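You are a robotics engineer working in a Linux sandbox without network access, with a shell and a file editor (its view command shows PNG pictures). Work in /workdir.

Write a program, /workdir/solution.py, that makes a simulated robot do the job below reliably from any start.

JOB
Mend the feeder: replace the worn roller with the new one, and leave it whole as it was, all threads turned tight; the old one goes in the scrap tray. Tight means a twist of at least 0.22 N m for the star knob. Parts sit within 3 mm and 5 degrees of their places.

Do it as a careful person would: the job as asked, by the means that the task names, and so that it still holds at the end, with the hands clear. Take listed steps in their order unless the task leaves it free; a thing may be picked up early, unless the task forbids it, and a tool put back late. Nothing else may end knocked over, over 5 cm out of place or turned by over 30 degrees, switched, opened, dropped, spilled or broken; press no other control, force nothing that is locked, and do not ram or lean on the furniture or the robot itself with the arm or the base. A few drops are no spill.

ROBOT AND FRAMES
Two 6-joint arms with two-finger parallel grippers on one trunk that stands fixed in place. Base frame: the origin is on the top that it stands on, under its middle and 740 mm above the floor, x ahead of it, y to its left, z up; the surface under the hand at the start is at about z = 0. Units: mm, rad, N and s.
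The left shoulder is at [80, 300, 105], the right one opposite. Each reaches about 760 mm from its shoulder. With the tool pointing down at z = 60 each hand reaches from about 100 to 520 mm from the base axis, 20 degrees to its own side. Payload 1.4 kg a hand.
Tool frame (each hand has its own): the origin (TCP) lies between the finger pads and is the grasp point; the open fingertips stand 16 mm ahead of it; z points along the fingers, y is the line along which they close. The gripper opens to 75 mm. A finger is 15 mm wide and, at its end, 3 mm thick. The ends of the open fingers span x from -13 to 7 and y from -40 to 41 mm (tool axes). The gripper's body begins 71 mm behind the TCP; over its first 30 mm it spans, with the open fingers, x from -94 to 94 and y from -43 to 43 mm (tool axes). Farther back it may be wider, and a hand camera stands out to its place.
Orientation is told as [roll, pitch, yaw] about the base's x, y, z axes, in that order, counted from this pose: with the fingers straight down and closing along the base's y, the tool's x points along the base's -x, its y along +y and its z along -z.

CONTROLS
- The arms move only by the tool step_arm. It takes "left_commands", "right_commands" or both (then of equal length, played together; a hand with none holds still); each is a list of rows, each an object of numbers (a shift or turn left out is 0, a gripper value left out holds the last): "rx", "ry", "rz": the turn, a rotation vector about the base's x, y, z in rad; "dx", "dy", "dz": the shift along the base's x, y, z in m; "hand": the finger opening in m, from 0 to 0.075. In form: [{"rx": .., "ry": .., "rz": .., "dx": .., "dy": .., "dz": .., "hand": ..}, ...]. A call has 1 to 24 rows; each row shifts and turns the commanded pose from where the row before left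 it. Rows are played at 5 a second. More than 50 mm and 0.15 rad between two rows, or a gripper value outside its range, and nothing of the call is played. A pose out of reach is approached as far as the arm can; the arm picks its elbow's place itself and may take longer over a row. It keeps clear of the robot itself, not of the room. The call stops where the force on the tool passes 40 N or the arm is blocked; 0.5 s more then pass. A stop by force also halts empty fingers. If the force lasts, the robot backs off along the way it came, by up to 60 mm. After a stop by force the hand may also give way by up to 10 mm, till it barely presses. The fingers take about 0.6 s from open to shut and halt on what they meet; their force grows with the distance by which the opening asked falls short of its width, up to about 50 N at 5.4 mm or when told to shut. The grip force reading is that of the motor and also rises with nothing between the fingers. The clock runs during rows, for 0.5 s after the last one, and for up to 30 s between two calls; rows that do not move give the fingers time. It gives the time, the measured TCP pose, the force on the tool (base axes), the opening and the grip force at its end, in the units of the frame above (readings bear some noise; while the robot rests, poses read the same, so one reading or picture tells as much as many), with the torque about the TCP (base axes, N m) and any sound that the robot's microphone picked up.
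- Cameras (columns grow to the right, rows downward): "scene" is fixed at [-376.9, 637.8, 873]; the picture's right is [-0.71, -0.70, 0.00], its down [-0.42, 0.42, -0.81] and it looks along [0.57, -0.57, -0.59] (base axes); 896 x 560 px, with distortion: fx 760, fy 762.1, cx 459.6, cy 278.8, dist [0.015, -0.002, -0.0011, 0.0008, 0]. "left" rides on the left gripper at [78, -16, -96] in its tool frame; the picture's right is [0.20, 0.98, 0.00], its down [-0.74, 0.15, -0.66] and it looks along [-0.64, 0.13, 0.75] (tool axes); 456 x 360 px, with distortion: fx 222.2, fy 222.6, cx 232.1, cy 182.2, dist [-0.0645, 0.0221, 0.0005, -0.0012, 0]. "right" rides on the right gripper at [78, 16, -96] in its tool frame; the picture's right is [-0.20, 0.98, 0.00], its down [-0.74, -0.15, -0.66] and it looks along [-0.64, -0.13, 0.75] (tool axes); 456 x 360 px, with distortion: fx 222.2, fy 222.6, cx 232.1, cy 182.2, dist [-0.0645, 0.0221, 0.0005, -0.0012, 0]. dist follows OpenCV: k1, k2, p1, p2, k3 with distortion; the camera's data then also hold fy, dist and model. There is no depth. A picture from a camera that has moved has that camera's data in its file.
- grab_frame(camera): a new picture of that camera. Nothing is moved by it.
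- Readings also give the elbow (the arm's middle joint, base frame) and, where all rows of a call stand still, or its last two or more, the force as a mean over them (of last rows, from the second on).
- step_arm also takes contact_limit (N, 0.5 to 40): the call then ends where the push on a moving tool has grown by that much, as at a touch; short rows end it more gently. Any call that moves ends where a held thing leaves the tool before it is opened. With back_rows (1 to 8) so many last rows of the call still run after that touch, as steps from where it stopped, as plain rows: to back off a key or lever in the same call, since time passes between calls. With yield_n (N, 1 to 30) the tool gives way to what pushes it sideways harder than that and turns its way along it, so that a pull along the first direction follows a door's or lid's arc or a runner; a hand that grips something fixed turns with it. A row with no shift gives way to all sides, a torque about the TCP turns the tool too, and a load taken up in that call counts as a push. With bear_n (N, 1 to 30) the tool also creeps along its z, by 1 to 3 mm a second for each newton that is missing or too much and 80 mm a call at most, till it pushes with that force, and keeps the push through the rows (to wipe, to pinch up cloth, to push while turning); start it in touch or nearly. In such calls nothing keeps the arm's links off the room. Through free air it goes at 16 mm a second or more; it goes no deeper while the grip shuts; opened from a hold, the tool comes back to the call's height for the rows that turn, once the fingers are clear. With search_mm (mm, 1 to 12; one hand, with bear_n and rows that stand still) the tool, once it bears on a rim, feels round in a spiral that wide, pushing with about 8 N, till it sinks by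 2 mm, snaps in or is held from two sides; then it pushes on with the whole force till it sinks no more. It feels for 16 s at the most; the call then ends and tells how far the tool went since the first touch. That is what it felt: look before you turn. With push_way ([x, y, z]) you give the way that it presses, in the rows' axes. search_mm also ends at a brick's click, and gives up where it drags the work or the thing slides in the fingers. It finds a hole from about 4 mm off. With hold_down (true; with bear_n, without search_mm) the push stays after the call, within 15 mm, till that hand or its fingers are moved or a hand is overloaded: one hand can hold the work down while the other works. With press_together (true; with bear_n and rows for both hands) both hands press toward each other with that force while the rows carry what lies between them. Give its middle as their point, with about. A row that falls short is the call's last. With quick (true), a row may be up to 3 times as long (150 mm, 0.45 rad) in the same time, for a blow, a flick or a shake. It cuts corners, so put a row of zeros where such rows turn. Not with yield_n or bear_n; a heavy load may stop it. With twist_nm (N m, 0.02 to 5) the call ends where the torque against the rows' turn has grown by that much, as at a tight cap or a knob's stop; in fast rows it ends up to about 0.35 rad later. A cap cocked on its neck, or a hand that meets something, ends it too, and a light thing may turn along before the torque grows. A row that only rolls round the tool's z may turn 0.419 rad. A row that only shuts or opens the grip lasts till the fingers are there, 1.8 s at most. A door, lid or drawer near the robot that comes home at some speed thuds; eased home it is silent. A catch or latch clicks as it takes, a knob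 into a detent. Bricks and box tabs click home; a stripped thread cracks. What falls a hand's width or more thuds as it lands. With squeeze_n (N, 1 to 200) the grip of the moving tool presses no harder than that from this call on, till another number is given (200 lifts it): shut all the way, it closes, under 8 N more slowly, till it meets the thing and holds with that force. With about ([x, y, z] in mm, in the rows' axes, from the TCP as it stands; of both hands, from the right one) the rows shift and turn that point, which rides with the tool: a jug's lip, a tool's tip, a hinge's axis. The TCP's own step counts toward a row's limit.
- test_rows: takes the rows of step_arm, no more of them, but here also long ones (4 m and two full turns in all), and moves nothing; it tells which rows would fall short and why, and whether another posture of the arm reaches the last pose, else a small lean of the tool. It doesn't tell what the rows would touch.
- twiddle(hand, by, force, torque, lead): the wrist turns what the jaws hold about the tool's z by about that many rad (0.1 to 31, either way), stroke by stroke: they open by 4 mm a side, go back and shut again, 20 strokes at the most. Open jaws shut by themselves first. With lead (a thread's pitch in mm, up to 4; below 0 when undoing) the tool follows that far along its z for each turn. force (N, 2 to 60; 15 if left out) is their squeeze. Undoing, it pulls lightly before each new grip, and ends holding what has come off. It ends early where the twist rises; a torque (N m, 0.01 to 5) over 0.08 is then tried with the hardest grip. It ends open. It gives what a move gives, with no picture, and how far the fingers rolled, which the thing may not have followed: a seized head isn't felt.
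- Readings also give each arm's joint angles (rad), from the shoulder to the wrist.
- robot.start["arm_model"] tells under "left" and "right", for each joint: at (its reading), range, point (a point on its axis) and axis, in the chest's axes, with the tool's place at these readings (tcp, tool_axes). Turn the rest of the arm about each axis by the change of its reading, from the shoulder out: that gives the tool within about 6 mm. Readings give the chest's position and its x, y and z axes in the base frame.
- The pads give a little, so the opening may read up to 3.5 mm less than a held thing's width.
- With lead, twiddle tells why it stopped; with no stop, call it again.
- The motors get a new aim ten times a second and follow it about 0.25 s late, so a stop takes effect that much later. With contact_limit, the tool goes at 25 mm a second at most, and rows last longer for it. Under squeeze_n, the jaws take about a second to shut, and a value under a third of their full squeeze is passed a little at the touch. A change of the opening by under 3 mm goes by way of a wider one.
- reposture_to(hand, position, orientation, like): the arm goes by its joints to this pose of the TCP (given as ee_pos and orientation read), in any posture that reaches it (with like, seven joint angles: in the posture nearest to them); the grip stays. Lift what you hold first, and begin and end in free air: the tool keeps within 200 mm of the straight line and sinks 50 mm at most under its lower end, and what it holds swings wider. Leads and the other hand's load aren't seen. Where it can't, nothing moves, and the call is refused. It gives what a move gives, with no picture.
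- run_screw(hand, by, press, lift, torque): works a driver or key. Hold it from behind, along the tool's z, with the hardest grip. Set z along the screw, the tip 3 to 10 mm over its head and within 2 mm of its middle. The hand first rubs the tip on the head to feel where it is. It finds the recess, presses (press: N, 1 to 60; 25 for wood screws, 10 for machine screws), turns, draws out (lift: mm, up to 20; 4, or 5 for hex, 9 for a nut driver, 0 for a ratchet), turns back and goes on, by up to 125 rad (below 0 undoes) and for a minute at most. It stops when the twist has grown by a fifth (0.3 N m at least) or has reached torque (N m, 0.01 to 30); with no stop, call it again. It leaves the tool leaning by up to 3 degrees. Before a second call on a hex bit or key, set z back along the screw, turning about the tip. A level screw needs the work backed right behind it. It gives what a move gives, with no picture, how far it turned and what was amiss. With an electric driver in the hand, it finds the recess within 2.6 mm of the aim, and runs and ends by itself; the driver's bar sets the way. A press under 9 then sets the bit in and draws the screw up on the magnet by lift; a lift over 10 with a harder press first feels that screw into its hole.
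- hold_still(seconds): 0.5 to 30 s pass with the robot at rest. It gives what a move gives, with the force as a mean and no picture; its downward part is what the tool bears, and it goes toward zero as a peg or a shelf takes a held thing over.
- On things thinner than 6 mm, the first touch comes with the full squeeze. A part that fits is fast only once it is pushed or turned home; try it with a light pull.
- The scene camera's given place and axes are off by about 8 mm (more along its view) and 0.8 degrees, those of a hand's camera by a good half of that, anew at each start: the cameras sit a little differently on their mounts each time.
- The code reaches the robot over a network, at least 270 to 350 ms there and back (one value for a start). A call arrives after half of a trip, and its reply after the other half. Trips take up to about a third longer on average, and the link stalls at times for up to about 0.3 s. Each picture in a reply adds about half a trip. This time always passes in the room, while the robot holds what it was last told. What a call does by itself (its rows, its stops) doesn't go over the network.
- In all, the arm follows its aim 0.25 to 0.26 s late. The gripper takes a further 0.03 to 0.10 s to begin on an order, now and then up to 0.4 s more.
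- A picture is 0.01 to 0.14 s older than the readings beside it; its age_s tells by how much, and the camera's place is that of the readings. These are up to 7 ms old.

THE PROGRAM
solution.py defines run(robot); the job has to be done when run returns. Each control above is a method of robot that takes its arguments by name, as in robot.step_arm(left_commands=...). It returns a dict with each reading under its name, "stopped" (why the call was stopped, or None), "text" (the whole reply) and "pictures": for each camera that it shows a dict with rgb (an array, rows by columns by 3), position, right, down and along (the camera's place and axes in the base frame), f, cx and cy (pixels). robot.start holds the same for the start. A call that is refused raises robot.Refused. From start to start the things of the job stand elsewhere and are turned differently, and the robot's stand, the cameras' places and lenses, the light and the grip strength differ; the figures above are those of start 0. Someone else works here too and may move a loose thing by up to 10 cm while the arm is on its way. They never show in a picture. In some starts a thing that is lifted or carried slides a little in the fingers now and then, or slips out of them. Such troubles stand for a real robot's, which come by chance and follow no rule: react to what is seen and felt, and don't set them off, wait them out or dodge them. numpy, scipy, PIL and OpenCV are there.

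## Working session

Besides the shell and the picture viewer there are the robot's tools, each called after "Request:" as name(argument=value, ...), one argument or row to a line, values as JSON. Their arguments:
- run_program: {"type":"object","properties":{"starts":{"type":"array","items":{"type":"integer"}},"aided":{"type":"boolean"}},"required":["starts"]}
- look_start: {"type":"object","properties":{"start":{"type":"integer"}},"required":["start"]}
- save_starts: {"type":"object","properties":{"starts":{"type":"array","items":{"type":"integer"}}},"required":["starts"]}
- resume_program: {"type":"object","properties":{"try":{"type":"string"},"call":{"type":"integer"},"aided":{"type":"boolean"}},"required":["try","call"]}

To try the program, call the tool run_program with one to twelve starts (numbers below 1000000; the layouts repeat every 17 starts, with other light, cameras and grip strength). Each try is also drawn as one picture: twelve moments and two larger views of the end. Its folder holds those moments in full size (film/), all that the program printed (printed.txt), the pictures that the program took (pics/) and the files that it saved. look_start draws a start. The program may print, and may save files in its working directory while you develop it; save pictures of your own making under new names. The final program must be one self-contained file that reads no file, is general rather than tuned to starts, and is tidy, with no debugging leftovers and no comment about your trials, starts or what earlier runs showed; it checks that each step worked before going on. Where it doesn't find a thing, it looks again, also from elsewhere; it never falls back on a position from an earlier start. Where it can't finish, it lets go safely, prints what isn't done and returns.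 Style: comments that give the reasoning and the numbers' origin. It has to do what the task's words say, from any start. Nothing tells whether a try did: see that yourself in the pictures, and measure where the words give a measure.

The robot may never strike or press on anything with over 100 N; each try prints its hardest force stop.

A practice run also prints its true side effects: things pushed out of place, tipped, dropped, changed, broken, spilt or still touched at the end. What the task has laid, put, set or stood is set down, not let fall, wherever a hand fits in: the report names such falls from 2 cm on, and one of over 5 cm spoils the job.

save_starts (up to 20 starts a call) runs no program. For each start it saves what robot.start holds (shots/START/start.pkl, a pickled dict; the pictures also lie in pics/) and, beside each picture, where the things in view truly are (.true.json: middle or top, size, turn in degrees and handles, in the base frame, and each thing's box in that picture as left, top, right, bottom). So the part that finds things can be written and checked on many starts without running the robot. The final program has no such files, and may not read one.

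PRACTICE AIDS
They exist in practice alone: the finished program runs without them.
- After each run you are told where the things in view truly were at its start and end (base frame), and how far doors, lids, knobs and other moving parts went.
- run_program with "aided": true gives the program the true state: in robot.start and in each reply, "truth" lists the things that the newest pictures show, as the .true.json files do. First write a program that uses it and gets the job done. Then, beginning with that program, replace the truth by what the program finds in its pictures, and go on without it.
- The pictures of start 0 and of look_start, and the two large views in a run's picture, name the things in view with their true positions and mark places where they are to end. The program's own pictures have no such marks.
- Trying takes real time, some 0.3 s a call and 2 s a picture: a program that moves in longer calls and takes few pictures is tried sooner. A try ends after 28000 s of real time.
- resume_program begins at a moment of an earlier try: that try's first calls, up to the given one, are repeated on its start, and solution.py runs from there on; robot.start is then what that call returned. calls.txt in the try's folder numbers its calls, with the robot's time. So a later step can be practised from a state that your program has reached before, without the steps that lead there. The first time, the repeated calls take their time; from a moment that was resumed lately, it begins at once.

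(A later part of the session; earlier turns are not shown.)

```bash
cd /workdir/dev/parts; cat 50_arm.py 60_bench.py
```

```text
# ---------------------------------------------------------------- one arm

class Trouble(Exception):
    """A step that did not work."""


class Arm:
    """Moves one arm in true coordinates. Its readings are off by degrees, mostly through offsets in
    the wrist's joints; a Kalman filter learns these from pictures of the feeder."""

    # Spread of the filter's unknowns: joints 1 and 4 to 6 (rad), shift (mm) and tilt (rad) of the
    # arm's foot, shift and turn of the tool, sag of joints 2 to 4, and a rest that holds only nearby.
    SPREAD = np.array([0.015, 0.035, 0.03, 0.055] + [16, 16, 1.5] + [0.012] * 2 + [0.8] * 3 + [0.004] * 3
                      + [0.005] * 3 + [0.8] * 3 + [0.004] * 3)

    # How far each joint's friction lets it trail the command (rad), measured on small moves.
    PLAY = np.array([3, 9, 8, 3.5, 4, 4]) / 1000

    def __init__(self, link, side):
        self.link, self.side = link, side
        start = link.reading
        self.chain = Chain(start["arm_model"][side], np.array(start["chest position"]))
        self.foot = self.chain.points[0] * [1, 1, 0]
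        self.mount = inv(self.read()) @ View(start["pictures"][side]).given
        self.start_rates = self.chain.rates(self.chain.rest)[:3, 3:]
        self.errors, self.doubt = np.zeros(len(self.SPREAD)), np.diag(self.SPREAD ** 2)
        self.last_fix = self.read()
        self.aim, self.slack = self.read(), np.zeros(6)
        self.held, self.in_hand, self.taken_as, self.closed_to = None, None, None, None
        self.calibrated = False

    def get(self, name):
        return self.link.reading[f"{self.side}_{name}"]

    def read(self):
        return pose(Rotation.from_euler("xyz", self.get("orientation")).as_matrix() @ TOOL_DOWN, self.get("ee_pos"))

    def joints(self):
        return np.array(self.get("joint angles"))[self.chain.used]

    def width(self):
        return self.get("width")

    # -- from readings to the truth and back

    def nearness(self, T):
        shift, turn = gap(self.last_fix, T)
        return np.exp(-(np.linalg.norm(shift) + 100 * np.linalg.norm(turn)) / 80)

    def error_rates(self, q, nearness):
        """How each unknown shifts and turns the tool (a twist about the TCP) at joint angles q."""
        T, points, axes = self.chain.forward(q)
        J, tcp, none = self.chain.jacobian(T, points, axes), T[:3, 3], np.zeros((3, 3))
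        wrist = J[:, 3:] - np.vstack([self.start_rates, none])     # the TCP reads right in the start pose
        tilt = np.vstack([np.cross(np.eye(3)[:2], tcp - points[0]).T, np.eye(3)[:, :2]])
        masses = [(points[1] + points[2]) / 2, (points[2] + points[3]) / 2, (points[5] + tcp) / 2]
        sag = [J[:, k] * sum(np.cross(m - points[k], -UP) @ axes[k] for m in masses[k - 1:]) / 400 for k in (1, 2, 3)]
        return np.column_stack([J[:, 0], wrist, np.eye(6)[:, :3], tilt, np.vstack([T[:3, :3], none]),
                                np.vstack([none, T[:3, :3]]), *sag, np.eye(6) * nearness])

    def true(self):
        return self.as_true(self.read(), self.joints())

    def as_read(self, T):
        """What the arm will read when the tool is truly at T."""
        guess, q = T, None
        for _ in range(2):
            q = self.chain.solve(guess, q)
            twist = self.error_rates(self.joints() if q is None else q, self.nearness(guess)) @ self.errors
            guess = pose(rot(-twist[3:]) @ T[:3, :3], T[:3, 3] - twist[:3])
        return guess

    def as_true(self, T, q):
        return twist_pose(self.error_rates(q, self.nearness(T)) @ self.errors, T[:3, 3]) @ T

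    def settle_doubt(self):
        """Lets the nearby rest fade by the way gone since the last fix; returns the rates here."""
        keep = np.r_[np.ones(len(self.errors) - 6), np.full(6, self.nearness(self.read()))]
        self.errors = self.errors * keep
        self.doubt = self.doubt * np.outer(keep, keep) + np.diag((1 - keep ** 2) * self.SPREAD ** 2)
        self.doubt[-6:, -6:] += np.diag([0.3] * 3 + [0.001] * 3) ** 2
        self.last_fix = self.read()
        return self.error_rates(self.joints(), 1.0)

    def learn(self, rates, twist, info):
        """Takes in that a picture, with this information, moved the tool by this twist from true()."""
        before = rates @ self.doubt @ rates.T
        self.errors = self.errors + self.doubt @ rates.T @ np.linalg.solve(before, twist)
        gain = self.doubt @ rates.T @ np.linalg.solve(np.eye(6) + info @ before, info)
        self.doubt = self.doubt - gain @ rates @ self.doubt
        self.doubt = (self.doubt + self.doubt.T) / 2

    # -- reach

    def heading(self, place):
        return np.arctan2(place[1] - self.foot[1], place[0] - self.foot[0])

    def distance(self, place):
        return np.linalg.norm((np.asarray(place) - self.foot)[..., :2], axis=-1)

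    def around(self, heading, distance, z):
        return self.foot + [distance * np.cos(heading), distance * np.sin(heading), z]

    def reaches(self, T, spare=0.0):
        """Whether a true pose is in reach (with a spare lean), with room left for later corrections."""
        return self.chain.room(self.chain.solve(self.leaned(self.as_read(T), spare))) > 0.04

    def leaned(self, T, angle, pivot=None):
        """The pose with the fingers leaned away from the arm's foot, which gains reach and height.
        It turns about the pivot (tool frame), or about the TCP."""
        axis = np.cross(unit((T[:3, 3] - self.foot) * [1, 1, 0]), UP)
        return twist_pose(np.r_[0, 0, 0, axis * angle], T[:3, 3] if pivot is None else apply(T, pivot)) @ T

    def least_lean(self, T, room=0.02, pivot=None, most=0.7):
        """The least outward lean at which a pose (as read) leaves each joint this much room, with
        the joint angles there; (inf, None) where no lean up to the most helps."""
        low, high = 0.0, np.inf
        for angle in [a for a in (0.0, 0.05, 0.15, 0.3, 0.5) if a < most] + [most]:
            q = self.chain.solve(self.leaned(T, angle, pivot))
            if self.chain.room(q) >= room:
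                high = angle
                break
            low = angle
        if high > most:
            return np.inf, None
        while high - low > 0.008:
            middle = (low + high) / 2
            trial = self.chain.solve(self.leaned(T, middle, pivot), q)
            low, high, q = (low, middle, trial) if self.chain.room(trial) >= room else (middle, high, q)
        return high, q

    # -- moving

    def play(self, rows, **options):
        """Plays rows of (shift in mm, turn, opening in mm or None)."""
        commands = []
        for shift, turn, width in rows:
            commands.append(dict(zip(("dx", "dy", "dz", "rx", "ry", "rz"), map(float, np.r_[shift / 1000, turn]))))
            if width is not None:
                commands[-1]["hand"] = float(np.clip(width, 0, 75)) / 1000
        for first in range(0, len(commands), 24):
            reply = self.link.call("step_arm", **{f"{self.side}_commands": commands[first:first + 24]}, **options)
            if reply["stopped"] or "out of reach" in reply["text"]:
                self.slack, self.aim = np.zeros(6), self.read()      # the command now lies where the tool is
                return False
        return True

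    def drive(self, steps, **options):
        """Goes on from the last command through steps of (pose as read, opening), a row each where
        the row limits allow. Each joint is led by its play in the way that it moves."""
        pivot = self.in_hand[:3, 3] if self.held else None
        longest = 3.0 if options.get("quick") else 1.0
        aim, slack, rows = self.aim, self.slack, []
        command = twist_pose(self.chain.rates(self.joints()) @ slack, aim[:3, 3]) @ aim
        before = self.chain.solve(aim, self.joints())
        for aim, width in steps:
            lean, q = self.least_lean(aim, pivot=pivot)
            if q is None:
                raise Trouble(f"the {self.side} arm cannot reach {np.round(aim[:3, 3])}")
            aim = self.leaned(aim, lean, pivot)
            moved = q - (q if before is None else before)
            slack, before = np.where(np.abs(moved) > 0.0015, np.sign(moved) * self.PLAY, slack), q
            goal = twist_pose(self.chain.rates(q) @ slack, aim[:3, 3]) @ aim
            shift, turn = gap(command, goal)
            count = int(np.ceil(max(np.linalg.norm(shift) / 48, np.linalg.norm(turn) / 0.146, 1e-6) / longest))
            rows += [(shift / count, turn / count, width)] * count
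            command = goal
        self.aim, self.slack = aim, slack
        return self.play(rows, **options)

    def anchor(self):
        """In free air the tool is where it has been told to be: this takes up sag and load."""
        self.aim = self.read()

    def line(self, start, goal, pace):
        """Steps along a straight line between two poses (as read), at most pace mm each."""
        shift, turn = gap(start, goal)
        count = int(np.ceil(max(np.linalg.norm(shift) / pace, np.linalg.norm(turn) / 0.12, 1e-6)))
        return [(pose(rot(turn * k / count) @ start[:3, :3], start[:3, 3] + shift * k / count), None)
                for k in range(1, count + 1)]

    def move(self, T, pace=20.0, **options):
        """Straight to a true pose, from free air."""
        self.anchor()
        return self.press(T, pace, **options)

    def press(self, T, pace=5.0, **options):
        """The same from the last command, so that the way that a contact holds back is not added again."""
        return self.drive(self.line(self.aim, self.as_read(T), pace), **options)

    def grip(self, width, **options):
        return self.play([(np.zeros(3), np.zeros(3), width)], **options)

    def items(self, T=None):
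        """The gripper and what it holds, as they stand now or with the tool at T."""
        T = self.true() if T is None else T
        held = [Item("held", self.held.solids, T @ self.in_hand)] if self.held else []
        return gripper_items(T, self.width()) + held


class Link:
    """The robot, with its newest reading and the bench's colour in each camera."""

    def __init__(self, robot):
        self.robot, self.reading, self.bench = robot, robot.start, {}

    def call(self, control, **arguments):
        try:
            reply = getattr(self.robot, control)(**arguments)
        except self.robot.Refused as refusal:
            raise Trouble(f"{control} was refused: {refusal}") from None
        if "left_ee_pos" in reply:
            self.reading = reply
        return reply

    def view(self, camera, picture=None):
        view = View(picture or self.call("grab_frame", camera=camera)["pictures"][camera])
        raw = log_colour(view.rgb)
        bench = bench_colour(view, raw)
        if bench is not None:
            self.bench[camera] = bench
        view.colour = (raw - self.bench.get(camera, np.array([4.8, 0.18, -0.23]))).astype(np.float32)
        return view


# ---------------------------------------------------------------- what stands where

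class Part(Item):
    """A thing of the job. Its state is "seated" (on the feeder), "loose" (at rest at T), "held" or
    "lost". entry is the height of its underside at which it meets its shaft or stud."""

    def __init__(self, name, kind, seat=None, entry=None):
        super().__init__(name, kind.solids, seat)
        self.kind, self.seat, self.entry = kind, seat, entry
        self.state = "lost" if seat is None else "seated"

    def middle(self):
        return apply(self.T, self.kind.middle)


class Bench:
    """The known things, and maps of the bench top: where it has been seen bare, and how high things are."""

    CELL, CORNER = 3.0, np.array([-150.0, -810.0])
    GRID = np.dstack([*np.meshgrid(np.arange(300) * CELL - 150, np.arange(540) * CELL - 810), np.zeros((540, 300))])

    def __init__(self, feet):
        # The arms' feet and the post between them, 45 mm in radius, with some room around them.
        self.robot = np.min([np.linalg.norm(self.GRID - at, axis=2) for at in feet + [np.zeros(3)]], axis=0) < 55
        self.frame, self.bar, self.rollers, self.collars, self.knobs, self.parts = None, None, [], [], [], []
        self.bare = np.zeros(self.GRID.shape[:2], bool)

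    def set_feeder(self, T):
        """Takes the feeder to stand at T, whole."""
        self.frame = Item("feeder", FRAME, T)
        self.rollers = [Part("roller", ROLLER, T @ seat, SHAFT_TOP) for seat in ROLLER_SEATS]
        self.collars = [Part("collar", COLLAR, T @ seat, SHAFT_TOP) for seat in COLLAR_SEATS]
        self.bar = Part("bar", BAR, T @ BAR_SEATS[0], STUD_TOP)
        self.knobs = [Part(f"{side} knob", KNOB, T @ seat, STUD_TOP) for side, seat in zip(("right", "left"), KNOB_SEATS)]
        self.parts = self.rollers + self.collars + [self.bar] + self.knobs

    def things(self, but=None):
        present = [part for part in self.parts if part.state in ("seated", "loose") and part is not but]
        return present + ([self.frame] if self.frame else [])

    def landmarks(self):
        """What the cameras take their bearings from: the feeder's parts whose outline is exact."""
        return [self.frame] + [p for p in self.parts if p.state == "seated" and p.kind in (ROLLER, BAR)]

    def at(self, chart, points):
        index = np.rint((points[..., :2] - self.CORNER) / self.CELL).astype(int)
        return chart[np.clip(index[..., 1], 0, chart.shape[0] - 1), np.clip(index[..., 0], 0, chart.shape[1] - 1)]

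    def note(self, view, items, close):
        """Marks the bench as bare where a picture shows it so. A close picture also takes the mark
        back where it shows something, 12 mm wide or more, that none of the items accounts for."""
        pixels = view.project(self.GRID)
        shown = view.inside(pixels) & ((self.GRID - view.T[:3, 3]) @ view.T[:3, 2] > 50)
        plain = np.zeros(shown.shape, np.float32)
        plain[shown] = suits(sample(view.colour, pixels[shown]), "bench")
        coarse, shape = cells(view, 6)
        covered = widen((cast(view, items, coarse)[1] >= 0).reshape(shape), 1)
        shown[shown] = sample(covered.astype(np.float32), (pixels[shown] + 0.5) / 6 - 0.5) < 0.3
        self.bare |= shown & (cv2.medianBlur(plain, 5) > 0.4)
        if close:
            strange = shown & (plain < 0.03) & (np.linalg.norm(self.GRID - view.T[:3, 3], axis=2) < 300)
            self.bare &= cv2.morphologyEx(strange.astype(np.uint8), cv2.MORPH_OPEN, np.ones((4, 4))) == 0

    def behind(self):
        """The far side of the feeder, where the leaflet stands."""
        return apply(inv(self.frame.T), self.GRID)[..., 0] > 50

    def heights(self, but=None, margin=3.0):
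        top = np.zeros(self.bare.shape, np.float32)
        shapes = [apply(item.T, solid.points) for item in self.things(but) for solid in item.solids]
        for points in sorted(shapes, key=lambda points: points[:, 2].max()):
            outline_cells = cv2.convexHull(np.rint((points[:, :2] - self.CORNER) / self.CELL).astype(np.int32))
            cv2.fillConvexPoly(top, outline_cells, float(points[:, 2].max()))
        if self.frame:
            # Whatever hides the bench on the far side is taken to rise as steeply as a leaflet on its stand.
            unknown = self.behind() & ~self.bare & (top == 0)
            top = np.maximum(top, 2 * self.CELL * cv2.distanceTransform(unknown.astype(np.uint8), cv2.DIST_L2, 3) - 30)
        size = 2 * int(round(margin / self.CELL)) + 1
        return np.where(self.robot, 500, cv2.dilate(top, cv2.getStructuringElement(cv2.MORPH_ELLIPSE, (size, size))))

    def clearance(self, heights, points):
        return (points[:, 2] - self.at(heights, points)).min()

    def elbow_room(self, part):
        """For each cell, how far it is to the nearest place that is not free for the part."""
        free = self.bare & (self.heights(part, 0) == 0)
        return self.CELL * cv2.distanceTransform(free.astype(np.uint8), cv2.DIST_L2, 5)

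    def fits(self, room, kind, places, yaw, gap=28.0):
        """Whether a part may stand at the places, with a gap around it for the open fingers."""
        half = (kind.size[0] - kind.size[1]) / 2
        spine = np.linspace(-half, half, 13)[:, None] * [np.cos(yaw), np.sin(yaw), 0]
        return self.at(room, places[..., None, :] + spine).min(-1) >= kind.size[1] / 2 + gap

    def spots(self, part, arms):
        """Free places (place, yaw) for a part within easy reach of the arms, the nearest first."""
        room, places = self.elbow_room(part), self.GRID[::5, ::5][~self.behind()[::5, ::5]]
        far = np.array([arm.distance(places) for arm in arms])
        keep = (far.min(0) > 170) & (far.max(0) < 430)
        places, far = places[keep], far.max(0)[keep]
        cost = np.linalg.norm((places - part.middle())[:, :2], axis=1) + 1.5 * np.maximum(far - 330, 0)
        found = []
        for turn in np.radians([0, 30, -30, 60, -60, 90]) if part.kind is BAR else [0.0]:
            yaw = yaw_of(part.T) + turn
            fitting = np.flatnonzero(self.fits(room, part.kind, places, yaw))
            found += [(cost[k] + 100 * abs(turn), places[k], yaw) for k in fitting]
        chosen = []
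        for _, place, yaw in sorted(found, key=lambda entry: entry[0]):
            if all(np.linalg.norm(place - other) > 40 or yaw != turned_to for other, turned_to in chosen):
                chosen.append((place, yaw))
                if len(chosen) == 12:
                    break
        return chosen

    def route(self, arm, goal, width):
        """Steps that lead straight up, around the arm's foot and to a place above the goal, no higher
        than it takes to clear everything by 12 mm. A loose roller may stand anywhere, unseen."""
        start, heights = arm.true(), np.maximum(self.heights(margin=12), ROLLER.size[2])
        body = gripper_skin(max(arm.width(), width or 0))
        pivot = arm.in_hand[:3, 3] if arm.held else None
        if arm.held:
            body = np.vstack([body, apply(arm.in_hand, arm.held.kind.skin)])
        ends, tilts = [], []
        for T in (start, goal):
            heading = arm.heading(T[:3, 3])
            ends.append([heading, arm.distance(T[:3, 3]), T[2, 3], wrap(yaw_of(T) - heading)])
            tilts.append(rot(-yaw_of(T) * UP) @ T[:3, :3])
        change, tilt = np.subtract(ends[1], ends[0]), rotvec(tilts[1] @ tilts[0].T)
        way = np.hypot(change[0] * max(ends[0][1], ends[1][1]), change[1])
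        count = int(max(way / 28, (abs(change[0] + change[3]) + np.linalg.norm(tilt)) / 0.135)) + 1
        path = []
        for share in np.linspace(0, 1, count + 1):
            heading, distance, z, roll = ends[0] + share * change
            T = pose(rot((heading + roll) * UP) @ rot(share * tilt) @ tilts[0], arm.around(heading, distance, z))
            for _ in range(4):
                lean = arm.least_lean(arm.as_read(T), pivot=pivot)[0]
                if lean == np.inf:
                    return None
                lack = 12 - self.clearance(heights, apply(arm.leaned(T, lean, pivot), body))
                if lack < 2:
                    break
                T = shifted(T, lack * UP)
            path.append(T)
        levels = np.array([T[2, 3] for T in path])
        path = [arm.as_read(shifted(T, (levels[max(k - 1, 0):k + 2].max() - T[2, 3]) * UP)) for k, T in enumerate(path)]
        # The tool trails its command, so it waits a row at the top before it goes sideways.
        return arm.line(arm.read(), path[0], 20) + [(T, width) for T in path]
```

```bash
cd /workdir/dev/parts; cat 70_scout.py
```

```text
# ---------------------------------------------------------------- moving about and looking

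class Scout:
    """Both arms and all cameras. Places count from the feeder: each camera is fitted to its outline."""

    def __init__(self, robot):
        self.link = Link(robot)
        self.arms = [Arm(self.link, side) for side in ("left", "right")]
        self.bench = Bench([arm.foot for arm in self.arms])
        self.first_views = {name: self.link.view(name, picture) for name, picture in robot.start["pictures"].items()}
        self.scene_shift = np.zeros(3)
        self.working = None

    # -- moving

    def travel(self, arm, goal, width=None):
        """Goes to a place above the goal. One arm works at a time; the other waits off to its side."""
        if self.working not in (None, arm):
            self.rest(self.working)
        self.working = arm
        steps = self.bench.route(arm, goal, width)
        if steps is None:
            raise Trouble(f"the {arm.side} hand has no clear way to {np.round(goal[:3, 3])}")
        arm.anchor()
        if not arm.drive(steps):
            raise Trouble(f"the {arm.side} hand was stopped on its way")

    def rest(self, arm):
        heading = np.sign(arm.foot[1])
        self.travel(arm, tool_pose(arm.around(heading, 220, 175), heading))
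        self.working = None

    def gaze(self, arm, place, swing=0.0):
        """Puts the hand's camera where it sees a place in the part of its picture that the fingers leave free."""
        heading, distance = arm.heading(place), arm.distance(place)
        radius = np.clip(distance - 30, 170, 350)
        lean = np.clip(np.arctan2(distance - radius - 30, 240), 0, 0.6)
        self.travel(arm, arm.leaned(tool_pose(arm.around(heading, radius, 175), heading + swing), lean),
                    None if arm.held else 75)

    # -- pictures

    def scene(self, view=None):
        view = view or self.link.view("scene")
        view.T = shifted(view.given, self.scene_shift)
        return view

    def look(self, arm, rough=False):
        """A picture from the hand, which also corrects what is known of the hand and of its load.
        view.fixed tells whether the feeder was made out in it."""
        view = self.link.view(arm.side)
        if arm.held:
            self.check_grip(arm)
        view.fixed = self.take_bearings(arm, view, rough)
        if arm.held:
            self.fit_held(arm, view)
        if arm.calibrated:
            self.bench.note(view, self.bench.things() + arm.items(), close=True)
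        return view

    def take_bearings(self, arm, view, rough):
        rates = arm.settle_doubt()
        tool, spread, landmarks = arm.true(), rates @ arm.doubt @ rates.T, self.bench.landmarks()
        pivot, start = tool[:3, 3], np.zeros(6)

        def place_camera(twist):
            view.T = twist_pose(twist, pivot) @ tool @ arm.mount
            return self.bench.things() + arm.items(view.T @ inv(arm.mount))

        for _ in range(2 if rough else 0):
            # The apparent turn is shared out between a shift and a turn by how doubtful each of them is.
            turn = rough_turn(view, landmarks, place_camera(start), 80)
            sight = self.bench.frame.T[:3, 3] + 50 * UP - view.T[:3, 3]
            across = np.cross(sight, np.eye(3)).T / (sight @ sight)
            effect = np.hstack([across, np.eye(3) + across @ np.cross(np.eye(3), view.T[:3, 3] - pivot).T])
            start = start + spread @ effect.T @ np.linalg.solve(effect @ spread @ effect.T, turn)
        for reaches in [(10, 8, 6, 4, 3, 2, 2)] if rough else [(5, 3, 2, 2), (10, 7, 5, 3, 2, 2)]:
            fit = align(view, landmarks, place_camera(start), pivot, spread, reaches, start, camera=True)
            fixed = fit.share > 0.55 and fit.count > 30
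            if fixed:
                arm.learn(rates, twist_of(view.T @ inv(tool @ arm.mount), pivot), fit.info)
            if fixed or fit.count < 10:
                break
        view.T = arm.true() @ arm.mount
        return fixed

    def check_grip(self, arm):
        """The jaws are told to shut, so they close on whatever leaves them."""
        part = arm.held
        part.T = arm.true() @ arm.in_hand
        if arm.width() < arm.closed_to - 6:
            arm.held, part.state = None, "lost"
            raise Trouble(f"the {part.name} slipped out of the fingers")

    def fit_held(self, arm, view):
        """Finds how the part lies in the fingers. It can slide in the pads' plane and turn in it."""
        tool, part = arm.true(), arm.held
        others = self.bench.things() + gripper_items(tool, arm.width())
        axes = np.kron(np.eye(2), tool[:3, :3])

        def fitted(slide, turn, reaches):
            item = Item("held", part.solids, tool @ twist_pose(np.r_[slide, 0, turn, 0], GRIP_POINT) @ arm.in_hand)
            spread = axes @ np.diag(np.array([2, 0.4, 1.5, 0.002, 0.02, 0.01]) ** 2) @ axes.T
            fit = align(view, [item], others + [item], apply(tool, GRIP_POINT), spread, reaches, step=1.5)
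            return fit.share, inv(tool) @ item.T

        share, in_hand = fitted([0, 0, 0], 0, (6, 4, 3, 2, 2))
        if share < 0.45:
            tries = [fitted([x, 0, z], turn, (8, 6, 4, 3, 2, 2)) for x in (-6, 0, 6) for z in (0, 6)
                     for turn in (-0.2, 0, 0.2)]
            share, in_hand = max([(share + 0.1, in_hand)] + tries, key=lambda found: found[0])
        view.held_share = share
        arm.in_hand, part.T = in_hand, tool @ in_hand

    # -- getting to know the place

    def find_feeder(self):
        """Looks for the feeder, and sends the arms to their sides. The scene camera sees it unless an arm
        hides it; a match of 0.15 lets the arm cover half of it, and the hand's camera checks it later."""
        def spotted(view):
            T = find(view, FEEDER, [], least=0.15)
            if T is not None:
                self.bench.set_feeder(upright(T[:3, 3] * [1, 1, 0], yaw_of(T)))
            return T is not None

        for arm in self.arms:
            arm.move(shifted(arm.true(), 55 * UP))      # the hands start lower than the knobs
            self.rest(arm)
        if spotted(self.scene()) or spotted(self.first_views["scene"]):
            return
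        for arm in self.arms:
            for heading in np.radians([0, -35, -70]) * np.sign(arm.foot[1]):
                self.gaze(arm, arm.around(heading, 320, 0))
                view = self.link.view(arm.side)
                view.T = arm.true() @ arm.mount
                if spotted(view):
                    return
        raise Trouble("the feeder was not found")

    def calibrate(self, arm):
        """Fits the hand's camera to its fingers, then the arm's errors to the feeder, seen from three sides."""
        shots = [(self.first_views[arm.side], 75.0)]
        for swing in (0.0, 0.8, -0.8):
            for width in (30, 75):
                arm.grip(width)
                shots.append((self.link.view(arm.side), arm.width()))
            mount, share = fit_mount(shots, arm.mount, arm.side == "right")
            if share > 0.5:
                break
            self.gaze(arm, self.bench.frame.T[:3, 3], swing)      # another background for the black fingers
        arm.mount, views = mount, []
        for swing in (0.0, 0.9, -0.9, 0.45, -0.45, 0.0):
            self.gaze(arm, self.bench.frame.T[:3, 3], swing)
            view = self.look(arm, rough=len(views) < 1)
            views += [view] if view.fixed else []
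            if len(views) == 3:
                break
        if not views:
            raise Trouble(f"the {arm.side} hand's camera does not make out the feeder")
        arm.calibrated = True
        return views

    # -- the loose things

    def sighted(self, part, view, hand=()):
        """Whether a picture shows the part, wherever it has got to; if so, it is loose there."""
        T = find(view, part.kind, self.bench.things(part) + list(hand))
        if T is None:
            return False
        if part.kind is BAR and part.T is not None and T[:3, 0] @ part.T[:3, 0] < 0:
            T = T @ upright((0, 0, 0), np.pi)
        part.T, part.state = T, "loose"
        return True

    def search(self, part):
        """Looks for a part with the working hand, the scene camera and then both hands all over the bench."""
        arm = self.working
        if arm and self.sighted(part, self.look(arm), arm.items()) or self.sighted(part, self.scene()):
            return
        last = self.bench.frame.T[:3, 3] if part.T is None else part.T[:3, 3]
        stations = [(arm, arm.around(heading, distance, 0)) for arm in self.arms
                    for heading in np.radians([-75, -50, -25, 0, 25, 50, 75]) for distance in (210, 400)]
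        stations.sort(key=lambda station: np.linalg.norm(station[1] - last) + 150 * (station[0] is not self.working))
        for count, (arm, place) in enumerate(stations):
            if not arm.calibrated:
                self.calibrate(arm)
            self.gaze(arm, place)
            if self.sighted(part, self.look(arm), arm.items()) or count % 4 == 3 and self.sighted(part, self.scene()):
                return
        raise Trouble(f"the {part.name} was not found")

    def track(self, part, view, arm):
        """Corrects a loose part's place by a close picture. False if it is not about where it was."""
        others = self.bench.things(part) + arm.items()
        trial = Item(part.name, part.solids, part.T)
        refine(view, trial, others, (10, 7, 5, 3, 2, 2))
        sight, match = judge(view, part.kind, trial.T, others)
        if sight > 0.15 and match > 0.4:
            part.T = trial.T
            return True
        if not self.sighted(part, view, arm.items()):
            part.state = "lost"
        return False
```

```bash
cd /workdir/dev/parts; cat 80_handle.py
```

```text
# ---------------------------------------------------------------- picking and placing

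ANY_YAW = np.radians(np.arange(0, 360, 15))
GENTLY = {"contact_limit": 20}      # N; the joints' friction alone reads as up to 15


class Target:
    """Where a part is to rest: the place, the yaws allowed, its tilt about the closing line, and the
    height up to which a shaft guides it."""

    def __init__(self, place, yaws=ANY_YAW, tilt=0.0, guided=0.0):
        self.place, self.yaws, self.tilt, self.guided = place, yaws, tilt, guided

    def poses(self, kind, hold):
        """The part's poses there, when the tool has this pose in the part's frame."""
        turn = upright((0, 0, 0), yaw_of(hold) if self.tilt else 0.0)
        T = pose(rot([0, self.tilt, 0])) @ inv(turn)
        T = shifted(T, -apply(T, kind.skin)[:, 2].min() * UP) if self.tilt else T
        return [upright(self.place, yaw) @ T for yaw in self.yaws]


def seat_of(part):
    return Target(part.seat[:3, 3], [yaw_of(part.seat)] if part.kind is BAR else ANY_YAW, guided=part.entry + 4)


def hold_on(kind, turn, lean, back=0.0):
    """The tool's pose in a part's frame: turned about the part's axis, leaned, and drawn back."""
    return tool_pose([0, 0, kind.grip_height], turn, lean) @ pose(None, -GRIP_POINT - back * UP)


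def opening_for(kind, hold):
    """The part's width between the fingers, and 9 mm on either side."""
    return min(np.ptp(kind.skin @ hold[:3, 1]) + 18, 75)


class Handler(Scout):
    """Plans grips that suit both ends of a move, and carries parts."""

    # -- planning

    def best_pair(self, arm, kind, pairs, heights, guided):
        """Of (part's pose, hold) pairs, the one within reach and clear of other things at which the
        wrist is rolled the least. The fingers must close on a level line and lean by 47 degrees at most."""
        def roll(pair):
            tool = pair[0] @ pair[1]
            return abs(wrap(yaw_of(tool) - arm.heading(tool[:3, 3])))

        for T, hold in sorted(pairs, key=roll):
            tool = T @ hold
            if (tool[2, 2] < -0.68 and abs(tool[2, 1]) < 0.2 and roll((T, hold)) < 2.0 and arm.distance(T[:3, 3]) < 540
                    and self.bench.clearance(heights, apply(tool, gripper_skin(opening_for(kind, hold)))) > 1
                    and arm.reaches(tool) and (guided < T[2, 3] or arm.reaches(shifted(tool, (guided - T[2, 3]) * UP)))):
                return T, hold
        return None

    def resting_pose(self, arm, part, hold, target, heights):
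        pairs = [(T, hold) for T in target.poses(part.kind, hold)]
        pair = self.best_pair(arm, part.kind, pairs, heights, target.guided)
        return pair and pair[0]

    def plan(self, part, targets_for, arms, leans=None):
        """An arm and a hold that serve both where the part is and at one of that arm's targets."""
        kind, heights = part.kind, self.bench.heights(part)
        standing = tilt_of(part.T) < 0.3
        # A lean gains height. A part on its side is gripped at a slant and turned up by leaning the other way.
        leans = leans or ((0, 0.09, 0.17, 0.26, 0.35, 0.45) if standing else (0.56, -0.56, 0.785, -0.785, 1.1, 2.356, -2.356))
        poses = [part.T]
        if not standing and kind is not KNOB:
            poses.append(part.T @ twist_pose(np.r_[0, 0, 0, np.pi, 0, 0], kind.middle))      # its ends are alike
        step = max(kind.period if abs(part.T[2, 2]) > 0.95 else kind.period / 2, ANY_YAW[1])
        guided = part.entry + 4 if part.state == "seated" else 0.0
        for arm in sorted(arms, key=lambda arm: (arm is not self.working, arm.distance(part.middle()))):
            targets = targets_for(arm)
            for lean, back in [(lean, back) for lean in leans for back in (0, 3)]:
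                pairs = [(T, hold_on(kind, turn, lean, back)) for T in poses for turn in np.arange(0, 6.28, step)]
                while pair := self.best_pair(arm, kind, pairs, heights, guided):
                    if any(self.resting_pose(arm, part, pair[1], target, heights) is not None for target in targets):
                        part.T = pair[0]
                        return arm, pair[1]
                    pairs = [other for other in pairs if kind is BAR and other[1] is not pair[1]]
        return None

    def parking(self, part, arms):
        return [Target(place, [yaw, yaw + np.pi] if part.kind is BAR else ANY_YAW)
                for place, yaw in self.bench.spots(part, arms)]

    def fetch(self, part, targets_for, arms=None, leans=None):
        """Gets the part into a hand that can bring it to a target. Where no one grip does that, it is
        first stood up, or turned on its side, or handed over on the bench."""
        arms = arms or self.arms
        for arm in self.arms:
            if arm.held:
                self.park(arm)
        for _ in range(8):
            if part.state == "lost":
                self.search(part)
            standing = tilt_of(part.T) < 0.3
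            ways = [lambda arm: self.parking(part, self.arms)] if standing else []
            ways.append(lambda arm: self.parking(part, [arm]))
            if not standing:
                ways.append(lambda arm: [Target(t.place, arm.heading(t.place) + np.array([1.57, -1.57]), tilt)
                                         for t in self.parking(part, [arm])[:3] for tilt in (1.57, -1.57)])
            plan, way = self.plan(part, targets_for, arms, leans) if standing else None, None
            while not plan and ways:
                way = ways.pop(0)
                plan = self.plan(part, way, self.arms)
            if not plan:
                raise Trouble(f"no hand can get hold of the {part.name}")
            arm, hold = plan
            if not arm.calibrated:
                self.calibrate(arm)      # its reach is known only then
                continue
            self.take(arm, part, hold)
            if way is None:
                return arm
            self.set_down(arm, way(arm))
        raise Trouble(f"no grip on the {part.name} suits where it has to go")

    # -- doing

    def steer(self, arm, goal, within, lever=0.0):
        """Small moves till the tool is at the goal; a turn counts as the way it makes at the lever's end."""
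        for _ in range(4):
            shift, turn = gap(arm.true(), goal)
            if np.linalg.norm(shift[:2]) + lever * abs(turn[2]) < within and abs(shift[2]) < 1.5:
                return True
            if not arm.move(goal):
                raise Trouble(f"the {arm.side} hand met something")
        return False

    def lower(self, arm, goal):
        if not arm.move(goal, **GENTLY):
            raise Trouble(f"the {arm.side} hand met something on its way down")

    def close_on(self, arm, part, hold):
        """Shuts the fingers; the pads give, so they read up to 3.5 mm less than the part's width."""
        arm.grip(0)
        width = np.ptp(part.kind.skin @ hold[:3, 1])
        if not -6 < arm.width() - width < 5:
            raise Trouble(f"the fingers closed to {arm.width():.0f} mm on the {part.name}")
        arm.held, arm.closed_to, part.state = part, arm.width(), "held"
        arm.in_hand = arm.taken_as = inv(hold)

    def take(self, arm, part, hold):
        self.travel(arm, part.T @ hold, opening_for(part.kind, hold))
        for above in (True, False):
            view = self.look(arm)
            if part.state == "loose" and not self.track(part, view, arm):
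                raise Trouble(f"the {part.name} is not where it was")
            if above:
                self.lower(arm, shifted(part.T @ hold, 2 * UP))
        self.steer(arm, part.T @ hold, 1.2, part.kind.size[0] / 2)
        rise = part.entry + 5 - part.T[2, 3] if part.state == "seated" else 20
        self.close_on(arm, part, hold)
        lifted = arm.press(shifted(arm.true(), rise * UP), 15, contact_limit=30)
        self.check_grip(arm)
        if not lifted:
            raise Trouble(f"the {part.name} is stuck")
        self.look(arm)

    def release(self, arm, state):
        """Takes the push off first, or the open hand would spring down."""
        part, hold = arm.held, inv(arm.in_hand)
        self.check_grip(arm)
        arm.press(arm.true())
        arm.grip(opening_for(part.kind, hold))
        arm.held, part.state = None, state

    def carry(self, arm, targets):
        """Goes above the first target that suits the grip; gives it, and the part's pose there."""
        part, hold = arm.held, inv(arm.in_hand)
        heights = self.bench.heights(part)
        for target in targets:
            T = self.resting_pose(arm, part, hold, target, heights)
            if T is not None and self.bench.route(arm, T @ hold, None):
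                self.travel(arm, T @ hold)
                return target, T
        raise Trouble(f"the {part.name} cannot be brought to its place with this grip")

    def put(self, arm, T):
        """Lowers the part to rest at T. The last 5 mm lie beyond it: they allow for errors of height."""
        part = arm.held
        self.lower(arm, shifted(T, 8 * UP) @ inv(arm.in_hand))
        arm.press(shifted(T, -5 * UP) @ inv(arm.in_hand), **GENTLY)
        self.check_grip(arm)
        if part.T[2, 3] > T[2, 3] + 6:
            raise Trouble(f"something is under the {part.name}")
        self.release(arm, "loose")
        part.T = shifted(T, (part.T[:3, 3] - T[:3, 3]) * [1, 1, 0])
        self.travel(arm, arm.true())
        self.track(part, self.look(arm), arm)

    def set_down(self, arm, targets):
        part = arm.held
        for _ in range(3):
            target, T = self.carry(arm, targets)
            self.look(arm)
            if self.bench.fits(self.bench.elbow_room(part), part.kind, target.place, yaw_of(T), gap=8):
                return self.put(arm, T)
            targets = [other for other in targets if np.linalg.norm(other.place - target.place) > 60]
        raise Trouble(f"there is no free place for the {part.name}")

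    def park(self, arm):
        self.set_down(arm, self.parking(arm.held, [arm]))

    def line_up(self, arm, T):
        """Holds the part 3 mm over its shaft or stud, till a picture shows it on the axis."""
        part = arm.held
        over = shifted(T, (part.entry + 3 - T[2, 3]) * UP)
        for _ in range(5):
            view = self.look(arm)
            if np.linalg.norm(rotvec(arm.in_hand[:3, :3].T @ arm.taken_as[:3, :3])) > 0.07:
                raise Trouble(f"the {part.name} has turned in the fingers")
            shift, turn = gap(part.T, over)
            miss = np.linalg.norm(shift[:2]) + part.kind.size[0] / 2 * abs(turn[2])
            if view.fixed and miss < 0.9 and abs(shift[2]) < 2:
                break
            self.steer(arm, over @ inv(arm.in_hand), 0.6, part.kind.size[0] / 2)
        arm.anchor()

    def feel_around(self, arm, T):
        """Pushes toward T along a spiral 3 mm wide, twisting a little for the bar's two ends."""
        steps = []
        for k in range(1, 24):
            twist = np.r_[np.sqrt(k / 23) * 3 * np.array([np.cos(0.9 * k), np.sin(0.9 * k), 0]), 0, 0, 0.012 * np.sin(0.55 * k)]
            steps.append((arm.as_read(twist_pose(twist, T[:3, 3]) @ T @ inv(arm.in_hand)), None))
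        arm.drive(steps + [(arm.as_read(T @ inv(arm.in_hand)), None)])

    def push_to(self, arm, T, z, beyond):
        """Pushes the part down its axis to a height, feeling around if it stops short. The arm is a
        spring of 0.8 N/mm, so the way beyond sets the force."""
        goal = shifted(T, (z - beyond - T[2, 3]) * UP)
        arm.press(goal @ inv(arm.in_hand), **GENTLY)
        self.check_grip(arm)
        if arm.held.T[2, 3] > z + 2.5:
            self.feel_around(arm, shifted(T, (max(z - beyond, arm.held.T[2, 3] - 10) - T[2, 3]) * UP))
            arm.press(goal @ inv(arm.in_hand), **GENTLY)
            self.check_grip(arm)
        return arm.held.T[2, 3] <= z + 2.5

    def insert(self, arm):
        """Slides the held part down its shaft or studs onto its seat, and lets go of it there."""
        part = arm.held
        _, T = self.carry(arm, [seat_of(part)])
        for _ in range(3):
            self.line_up(arm, T)
            if self.push_to(arm, T, part.entry - 6, 2) and self.push_to(arm, T, T[2, 3], 6):
                self.look(arm)      # the part may have slid up between the fingers instead
                if abs(part.T[2, 3] - T[2, 3]) < 2.5:
                    self.release(arm, "seated")
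                    part.T = T
                    return
            arm.press(shifted(T, (part.entry + 6 - T[2, 3]) * UP) @ inv(arm.in_hand), 15, contact_limit=30)
        raise Trouble(f"the {part.name} does not go onto its seat")
```

```bash
cd /workdir/dev/parts; cat 85_knob.py 90_job.py
```

```text
# ---------------------------------------------------------------- the star knobs

PITCH, THREAD_TOP = 1.25, 105.0      # M8; a knob takes the thread with its underside at this height
LOBE = np.pi / 3
# Openings (mm): clear of the lobes (38 across); 20 N on the flats between them (32.5 across); full force.
CLEAR, LIGHT, FIRM = 48, 30, 0
FAST, SLOW = np.radians(18), np.radians(7.5)      # a row's turn
TIGHT = 0.36      # N m over the wrist's own friction: the 0.22 that is asked for, and room for the reading's errors


class Winder:
    """Turns a knob on its stud with one hand, stroke by stroke. Yaws count from the arm's heading and
    stay within +-half; over 0 undoes. The hand follows the thread's pitch."""

    def __init__(self, arm, knob, lean, half):
        self.arm, self.knob, self.lean, self.half = arm, knob, lean, half
        self.heading, self.hold = arm.heading(knob.seat[:3, 3]), hold_on(KNOB, 0, lean)

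    def knob_at(self, yaw, z):
        return upright(np.r_[self.knob.seat[:2, 3], z], self.heading + yaw)

    def height(self):
        return self.knob.T[2, 3]

    def yaw(self):
        return wrap(yaw_of(self.arm.true()) - self.heading)

    def feasible(self):
        """The pads put up with 2 degrees of lean in a stroke; a knob that is put on does not."""
        return (self.arm.reaches(self.knob_at(0.45, STUD_TOP + 4) @ self.hold) and
                all(self.arm.reaches(self.knob_at(yaw, THREAD_TOP) @ self.hold, spare=0.035)
                    for yaw in np.linspace(-self.half, self.half, 5)))

    def sweep(self, start, end, pace, width, pitch=0.0):
        count = int(np.ceil(abs(end - start) / pace - 0.05))
        return [(self.arm.as_read(self.knob_at(yaw, self.height() + pitch * (yaw - start) / (2 * np.pi)) @ self.hold), width)
                for yaw in np.linspace(start, end, max(count, 1) + 1)[1:]]

    def turned(self, start):
        """Books the turn that the knob has made with the fingers."""
        end = self.yaw()
        self.knob.T = self.knob_at(end, self.height() + PITCH * (end - start) / (2 * np.pi))

    def stroke(self, way, width, pace, **stop):
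        """Opens, swings back to the farthest pair of flats, shuts and turns. False if it was stopped."""
        now, flats = self.yaw(), wrap(yaw_of(self.knob.T) - self.heading)
        start = flats - way * LOBE * np.floor((way * flats + self.half) / LOBE + 0.15)
        back = self.sweep(now, start, np.radians(22.5), CLEAR)
        # The arm trails its rows by 0.25 s: two rows at rest let it arrive, two more let the fingers shut.
        regrip = self.sweep(now, now, pace, CLEAR) + back + back[-1:] * 2 + [(back[-1][0], width)] * 2
        turn = self.sweep(start, way * self.half, pace, width, PITCH)
        if len(regrip + turn) > 24:
            self.arm.drive(regrip, quick=True)
            regrip = []
        done = self.arm.drive(regrip + turn, quick=True, **stop)
        if self.arm.width() < 26:
            raise Trouble(f"the fingers missed the {self.knob.name}")
        self.turned(start)
        return done

    def pulls_off(self):
        """A pull of 16 mm, about 13 N: on the thread the hand rises by 1 or 2 mm, else nearly all the way."""
        before = self.arm.true()
        self.arm.press(shifted(before, 16 * UP), 8)
        if self.arm.true()[2, 3] - before[2, 3] > 5:
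            return True
        self.arm.press(before, 16)
        return False

    def twist(self):
        return self.arm.get("ft_torque")[2]

    def wring(self, goal):
        """Goes on in steps of 5 degrees (about 0.1 N m each) till the twist reads the goal."""
        start = yaw = self.yaw()
        while self.twist() < goal and yaw > max(-self.half - 0.3, start - 0.9):
            yaw -= np.radians(5)
            self.arm.drive(self.sweep(yaw, yaw, SLOW, FIRM) * 3)
        self.turned(start)
        return self.twist() >= goal


class Fitter(Handler):
    """Takes the knobs off and puts them on."""

    def winder(self, knob):
        """The nearest arm that can turn the knob, with the longest stroke and the least lean."""
        for arm in sorted(self.arms, key=lambda arm: arm.distance(knob.seat[:3, 3])):
            for half, lean in [(half, lean) for half in np.radians([90, 60, 30]) for lean in (0, 0.09, 0.17, 0.26, 0.35)]:
                winder = Winder(arm, knob, lean, half)
                if winder.feasible():
                    if arm.calibrated:
                        return winder
                    self.calibrate(arm)      # its reach is known only then
                    return self.winder(knob)
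        raise Trouble(f"no hand can turn the {knob.name}")

    def sight_knob(self, winder):
        """Finds how the lobes stand, and how high the knob is on its stud."""
        arm, knob = winder.arm, winder.knob
        view, others, best = self.look(arm), self.bench.things(knob) + arm.items(), (0.3, knob.T)
        for turn in (0, LOBE / 3, -LOBE / 3):
            trial = Item(knob.name, knob.solids, knob.T @ upright((0, 0, 0), turn))
            fit = refine(view, trial, others, (5, 4, 3, 2), shift=0.5, rise=1.0, turn=0.3)
            best = max(best, (fit.share, trial.T), key=lambda found: found[0])
        knob.T = winder.knob_at(yaw_of(best[1]) - winder.heading, knob.T[2, 3])
        return best[1][2, 3]

    def straddle(self, winder, way):
        """Brings the open fingers down beside the knob, at the start of a stroke."""
        goal = winder.knob_at(-way * (winder.half - 0.3), winder.height()) @ winder.hold
        self.travel(winder.arm, goal, CLEAR + 6)
        self.look(winder.arm)
        self.lower(winder.arm, goal)
        self.sight_knob(winder)
        self.steer(winder.arm, goal, 1.2)

    def wind(self, winder, way, width, pace, **stop):
        done = winder.stroke(way, width, pace, **stop)
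        if winder.arm.width() > 33.8:      # the pads lie on the lobes, so the knob's turn is not the hand's
            self.sight_knob(winder)
        return done

    def unscrew(self, knob):
        """Ends with the knob in the hand. From 0.6 turns before the thread's end each stroke ends in a pull."""
        winder = self.winder(knob)
        arm, per_stroke = winder.arm, PITCH * winder.half / np.pi
        self.straddle(winder, 1)
        self.wind(winder, 1, FIRM, 1.6 * SLOW)
        while winder.height() < THREAD_TOP + 4 * PITCH:
            near_end = winder.height() + per_stroke > THREAD_TOP - 1.0 * PITCH
            self.wind(winder, 1, FIRM if near_end else LIGHT, FAST)
            in_hand = inv(arm.true()) @ knob.T
            if near_end and winder.pulls_off():
                arm.held, arm.closed_to, knob.state = knob, arm.width(), "held"
                arm.in_hand = arm.taken_as = pose(in_hand[:3, :3], inv(winder.hold)[:3, 3])
                self.look(arm)
                return
        raise Trouble(f"the {knob.name} does not come off")

    def start_thread(self, winder):
        """Sets the held knob on the stud and turns it in under a light push, till a pull cannot lift it."""
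        arm, knob = winder.arm, winder.knob
        _, T = self.carry(arm, [self.stud(winder)])
        for attempt in range(3):
            self.line_up(arm, T)
            pushed = shifted(T, (THREAD_TOP - 5 - T[2, 3]) * UP)
            arm.press(pushed @ inv(arm.in_hand), 3)
            if attempt:
                self.feel_around(arm, pushed)
            start = winder.yaw()
            arm.drive([(arm.as_read(pushed @ upright((0, 0, 0), -turn) @ inv(arm.in_hand)), None)
                       for turn in np.arange(SLOW, start + winder.half + 0.01, SLOW)], twist_nm=0.25)
            self.check_grip(arm)
            if not winder.pulls_off():
                arm.held, knob.state = None, "seated"
                knob.T = winder.knob_at(yaw_of(knob.T) - winder.heading,
                                        THREAD_TOP - 0.4 + PITCH * (winder.yaw() - start) / (2 * np.pi))
                return
            self.travel(arm, T @ inv(arm.in_hand))
        raise Trouble(f"the {knob.name} does not take the thread")

    @staticmethod
    def stud(winder):
        return Target(winder.knob.seat[:3, 3], winder.heading + 0.45 + LOBE * np.arange(6), guided=STUD_TOP + 4)

    def screw_on(self, knob):
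        winder = self.winder(knob)
        arm, per_stroke, friction = winder.arm, PITCH * winder.half / np.pi, [0.07]
        if knob.state == "seated":
            self.straddle(winder, -1)
        else:
            self.fetch(knob, lambda arm: [self.stud(winder)], [arm], [winder.lean])
            self.start_thread(winder)
        while winder.height() > KNOB_SEAT - 3 * PITCH:
            # A fast stroke would overrun the stop on torque, so the last 0.3 turns and more are slow.
            if winder.height() - per_stroke > KNOB_SEAT + 0.3 * PITCH:
                free = self.wind(winder, -1, LIGHT, FAST, twist_nm=0.3)
            else:
                free = self.wind(winder, -1, FIRM, SLOW, twist_nm=0.2)
            if free and winder.twist() < np.median(friction) + 0.2:
                friction.append(winder.twist())
            elif winder.wring(np.median(friction) + TIGHT):
                arm.press(arm.true())
                arm.grip(CLEAR + 6)
                knob.T = shifted(knob.T, max(KNOB_SEAT - winder.height(), 0) * UP)
                if max(winder.height(), self.sight_knob(winder)) < KNOB_SEAT + 2:
                    return
                self.unscrew(knob)
                raise Trouble(f"the {knob.name} jammed before it met the bar")
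        raise Trouble(f"the {knob.name} does not get tight")


# ---------------------------------------------------------------- the job

class Job(Fitter):

    def __init__(self, robot):
        super().__init__(robot)
        self.new, self.tray = Part("new roller", ROLLER, entry=SHAFT_TOP), Part("scrap tray", TRAY)
        self.worn = self.collar = None

    def survey(self):
        """Finds the feeder, its worn roller, the new one, the tray, and the bare bench between them."""
        self.find_feeder()
        bench = self.bench
        arm = min(self.arms, key=lambda arm: arm.distance(bench.frame.T[:3, 3]))
        views = self.calibrate(arm)
        shaft = self.worn_shaft(views, arm)
        # The scene camera put the feeder up to 30 mm off. The arm has measured by how much.
        shift = -np.r_[arm.errors[4:6], 0]
        arm.errors[4:6] = 0
        self.scene_shift = self.scene_shift + shift
        bench.set_feeder(shifted(bench.frame.T, shift))
        self.collar, self.new.seat = bench.collars[shaft], bench.rollers[shaft].seat
        self.worn = bench.parts[shaft] = Part("worn roller", WORN, self.new.seat, SHAFT_TOP)
        bench.parts += [self.new, self.tray]
        for view in views:
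            view.T = shifted(view.T, shift)
        views = [(view, gripper_items(view.T @ inv(arm.mount), 75)) for view in views]
        views += [(self.scene(), []), (self.scene(self.first_views["scene"]), [])]
        for view, hand in views:
            bench.note(view, bench.things() + hand, close=False)
        for part in (self.new, self.tray):
            if not any(self.sighted(part, view, hand) for view, hand in views):
                self.search(part)

    def worn_shaft(self, views, arm):
        """The sound rollers are blue; the worn one is not."""
        blue = [[] for _ in SHAFTS]
        for view in views:
            pixels, _ = cells(view, 2)
            _, seen, pairs = cast(view, self.bench.things() + gripper_items(view.T @ inv(arm.mount), 75), pixels)
            for values, roller in zip(blue, self.bench.rollers):
                values += list(suits(sample(view.colour, pixels[seen == pairs.index((roller, roller.solids[0]))]), "blue"))
        shares = np.array([np.mean(values) if len(values) > 20 else np.nan for values in blue])
        if (shares < 0.3).sum() != 1:
            raise Trouble("the worn roller cannot be told from the others")
        return int(np.nanargmin(shares))

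    def holder(self):
        return next((arm for arm in self.arms if arm.held), None)

    def take_off(self, part):
        """Off the feeder and onto a free place of the bench."""
        if part.state == "seated" and part.kind is KNOB:
            self.unscrew(part)
        elif part.state == "seated":
            self.fetch(part, lambda arm: self.parking(part, [arm]))
        if part.state == "held":
            self.park(self.holder())
        if part.state == "lost":
            self.search(part)

    def in_tray(self, _arm=None):
        """Places on the tray's floor that leave room for the fingers, the middle first."""
        return [Target(apply(self.tray.T, [x, y, TRAY_FLOOR])) for x, y in ((0, 0), (18, 18), (18, -18), (-18, 18), (-18, -18))]

    def scrapped(self):
        return (self.worn.state == self.tray.state == "loose"
                and np.abs(apply(inv(self.tray.T), self.worn.middle())[:2]).max() < 50)

    def scrap(self, part):
        for thing in (self.tray, part):
            if thing.state == "lost":
                self.search(thing)
        if self.scrapped():
            return
        arm = self.fetch(part, self.in_tray)
        for _ in range(4):
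            _, T = self.carry(arm, self.in_tray())
            was = self.tray.T
            if self.track(self.tray, self.look(arm), arm):
                self.put(arm, shifted(T, (self.tray.T - was)[:3, 3] * [1, 1, 0]))
                break
            if self.tray.state == "lost":
                self.search(self.tray)
        if not self.scrapped():
            raise Trouble("the worn roller is not seen in the tray")

    def put_on(self, part):
        if part.kind is KNOB:
            self.screw_on(part)
        elif part.state != "seated":
            self.insert(self.fetch(part, lambda arm: [seat_of(part)]))

    def let_loose(self):
        """After a trouble: notes what has left the fingers, and opens those that are shut on something fixed."""
        for arm in self.arms:
            try:
                if arm.held:
                    self.check_grip(arm)
            except Trouble as trouble:
                print(trouble)
            if not arm.held and arm.width() < 70 and (arm.width() < 5 or arm.get("finger_force") > 5):
                arm.press(arm.true())
                arm.grip(max(arm.width() + 18, CLEAR))

    def see_through(self, step, *parts):
        """Each step goes on from whatever state it finds, so after a trouble it is simply begun again."""
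        for tries_left in range(5, -1, -1):
            try:
                return step(*parts)
            except Trouble as trouble:
                print(trouble)
                self.let_loose()
                if not tries_left:
                    raise

    def withdraw(self):
        """Sets down what is still held and takes the hands away."""
        if self.holder():
            self.see_through(lambda: self.holder() and self.park(self.holder()))
        if self.working:
            self.see_through(self.rest, self.working)

    def steps(self):
        knobs, bar = self.bench.knobs[::-1], self.bench.bar
        steps = [(f"take off the {part.name}", self.take_off, part) for part in knobs + [bar, self.collar]]
        steps.append(("put the worn roller in the scrap tray", self.scrap, self.worn))
        return steps + [(f"put on the {part.name}", self.put_on, part) for part in [self.new, self.collar, bar] + knobs[::-1]]


def run(robot):
    job, left = Job(robot), [("mend the feeder", None, None)]
    try:
        job.survey()
        left = job.steps()
        while left:
            job.see_through(*left[0][1:])
            print("done:", left.pop(0)[0])
    except Trouble as trouble:
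        print(f"giving up, as {trouble}; not done:", ", ".join(text for text, _, _ in left))
    try:
        job.withdraw()
    except Trouble as trouble:
        print("the hands are not clear:", trouble)
```

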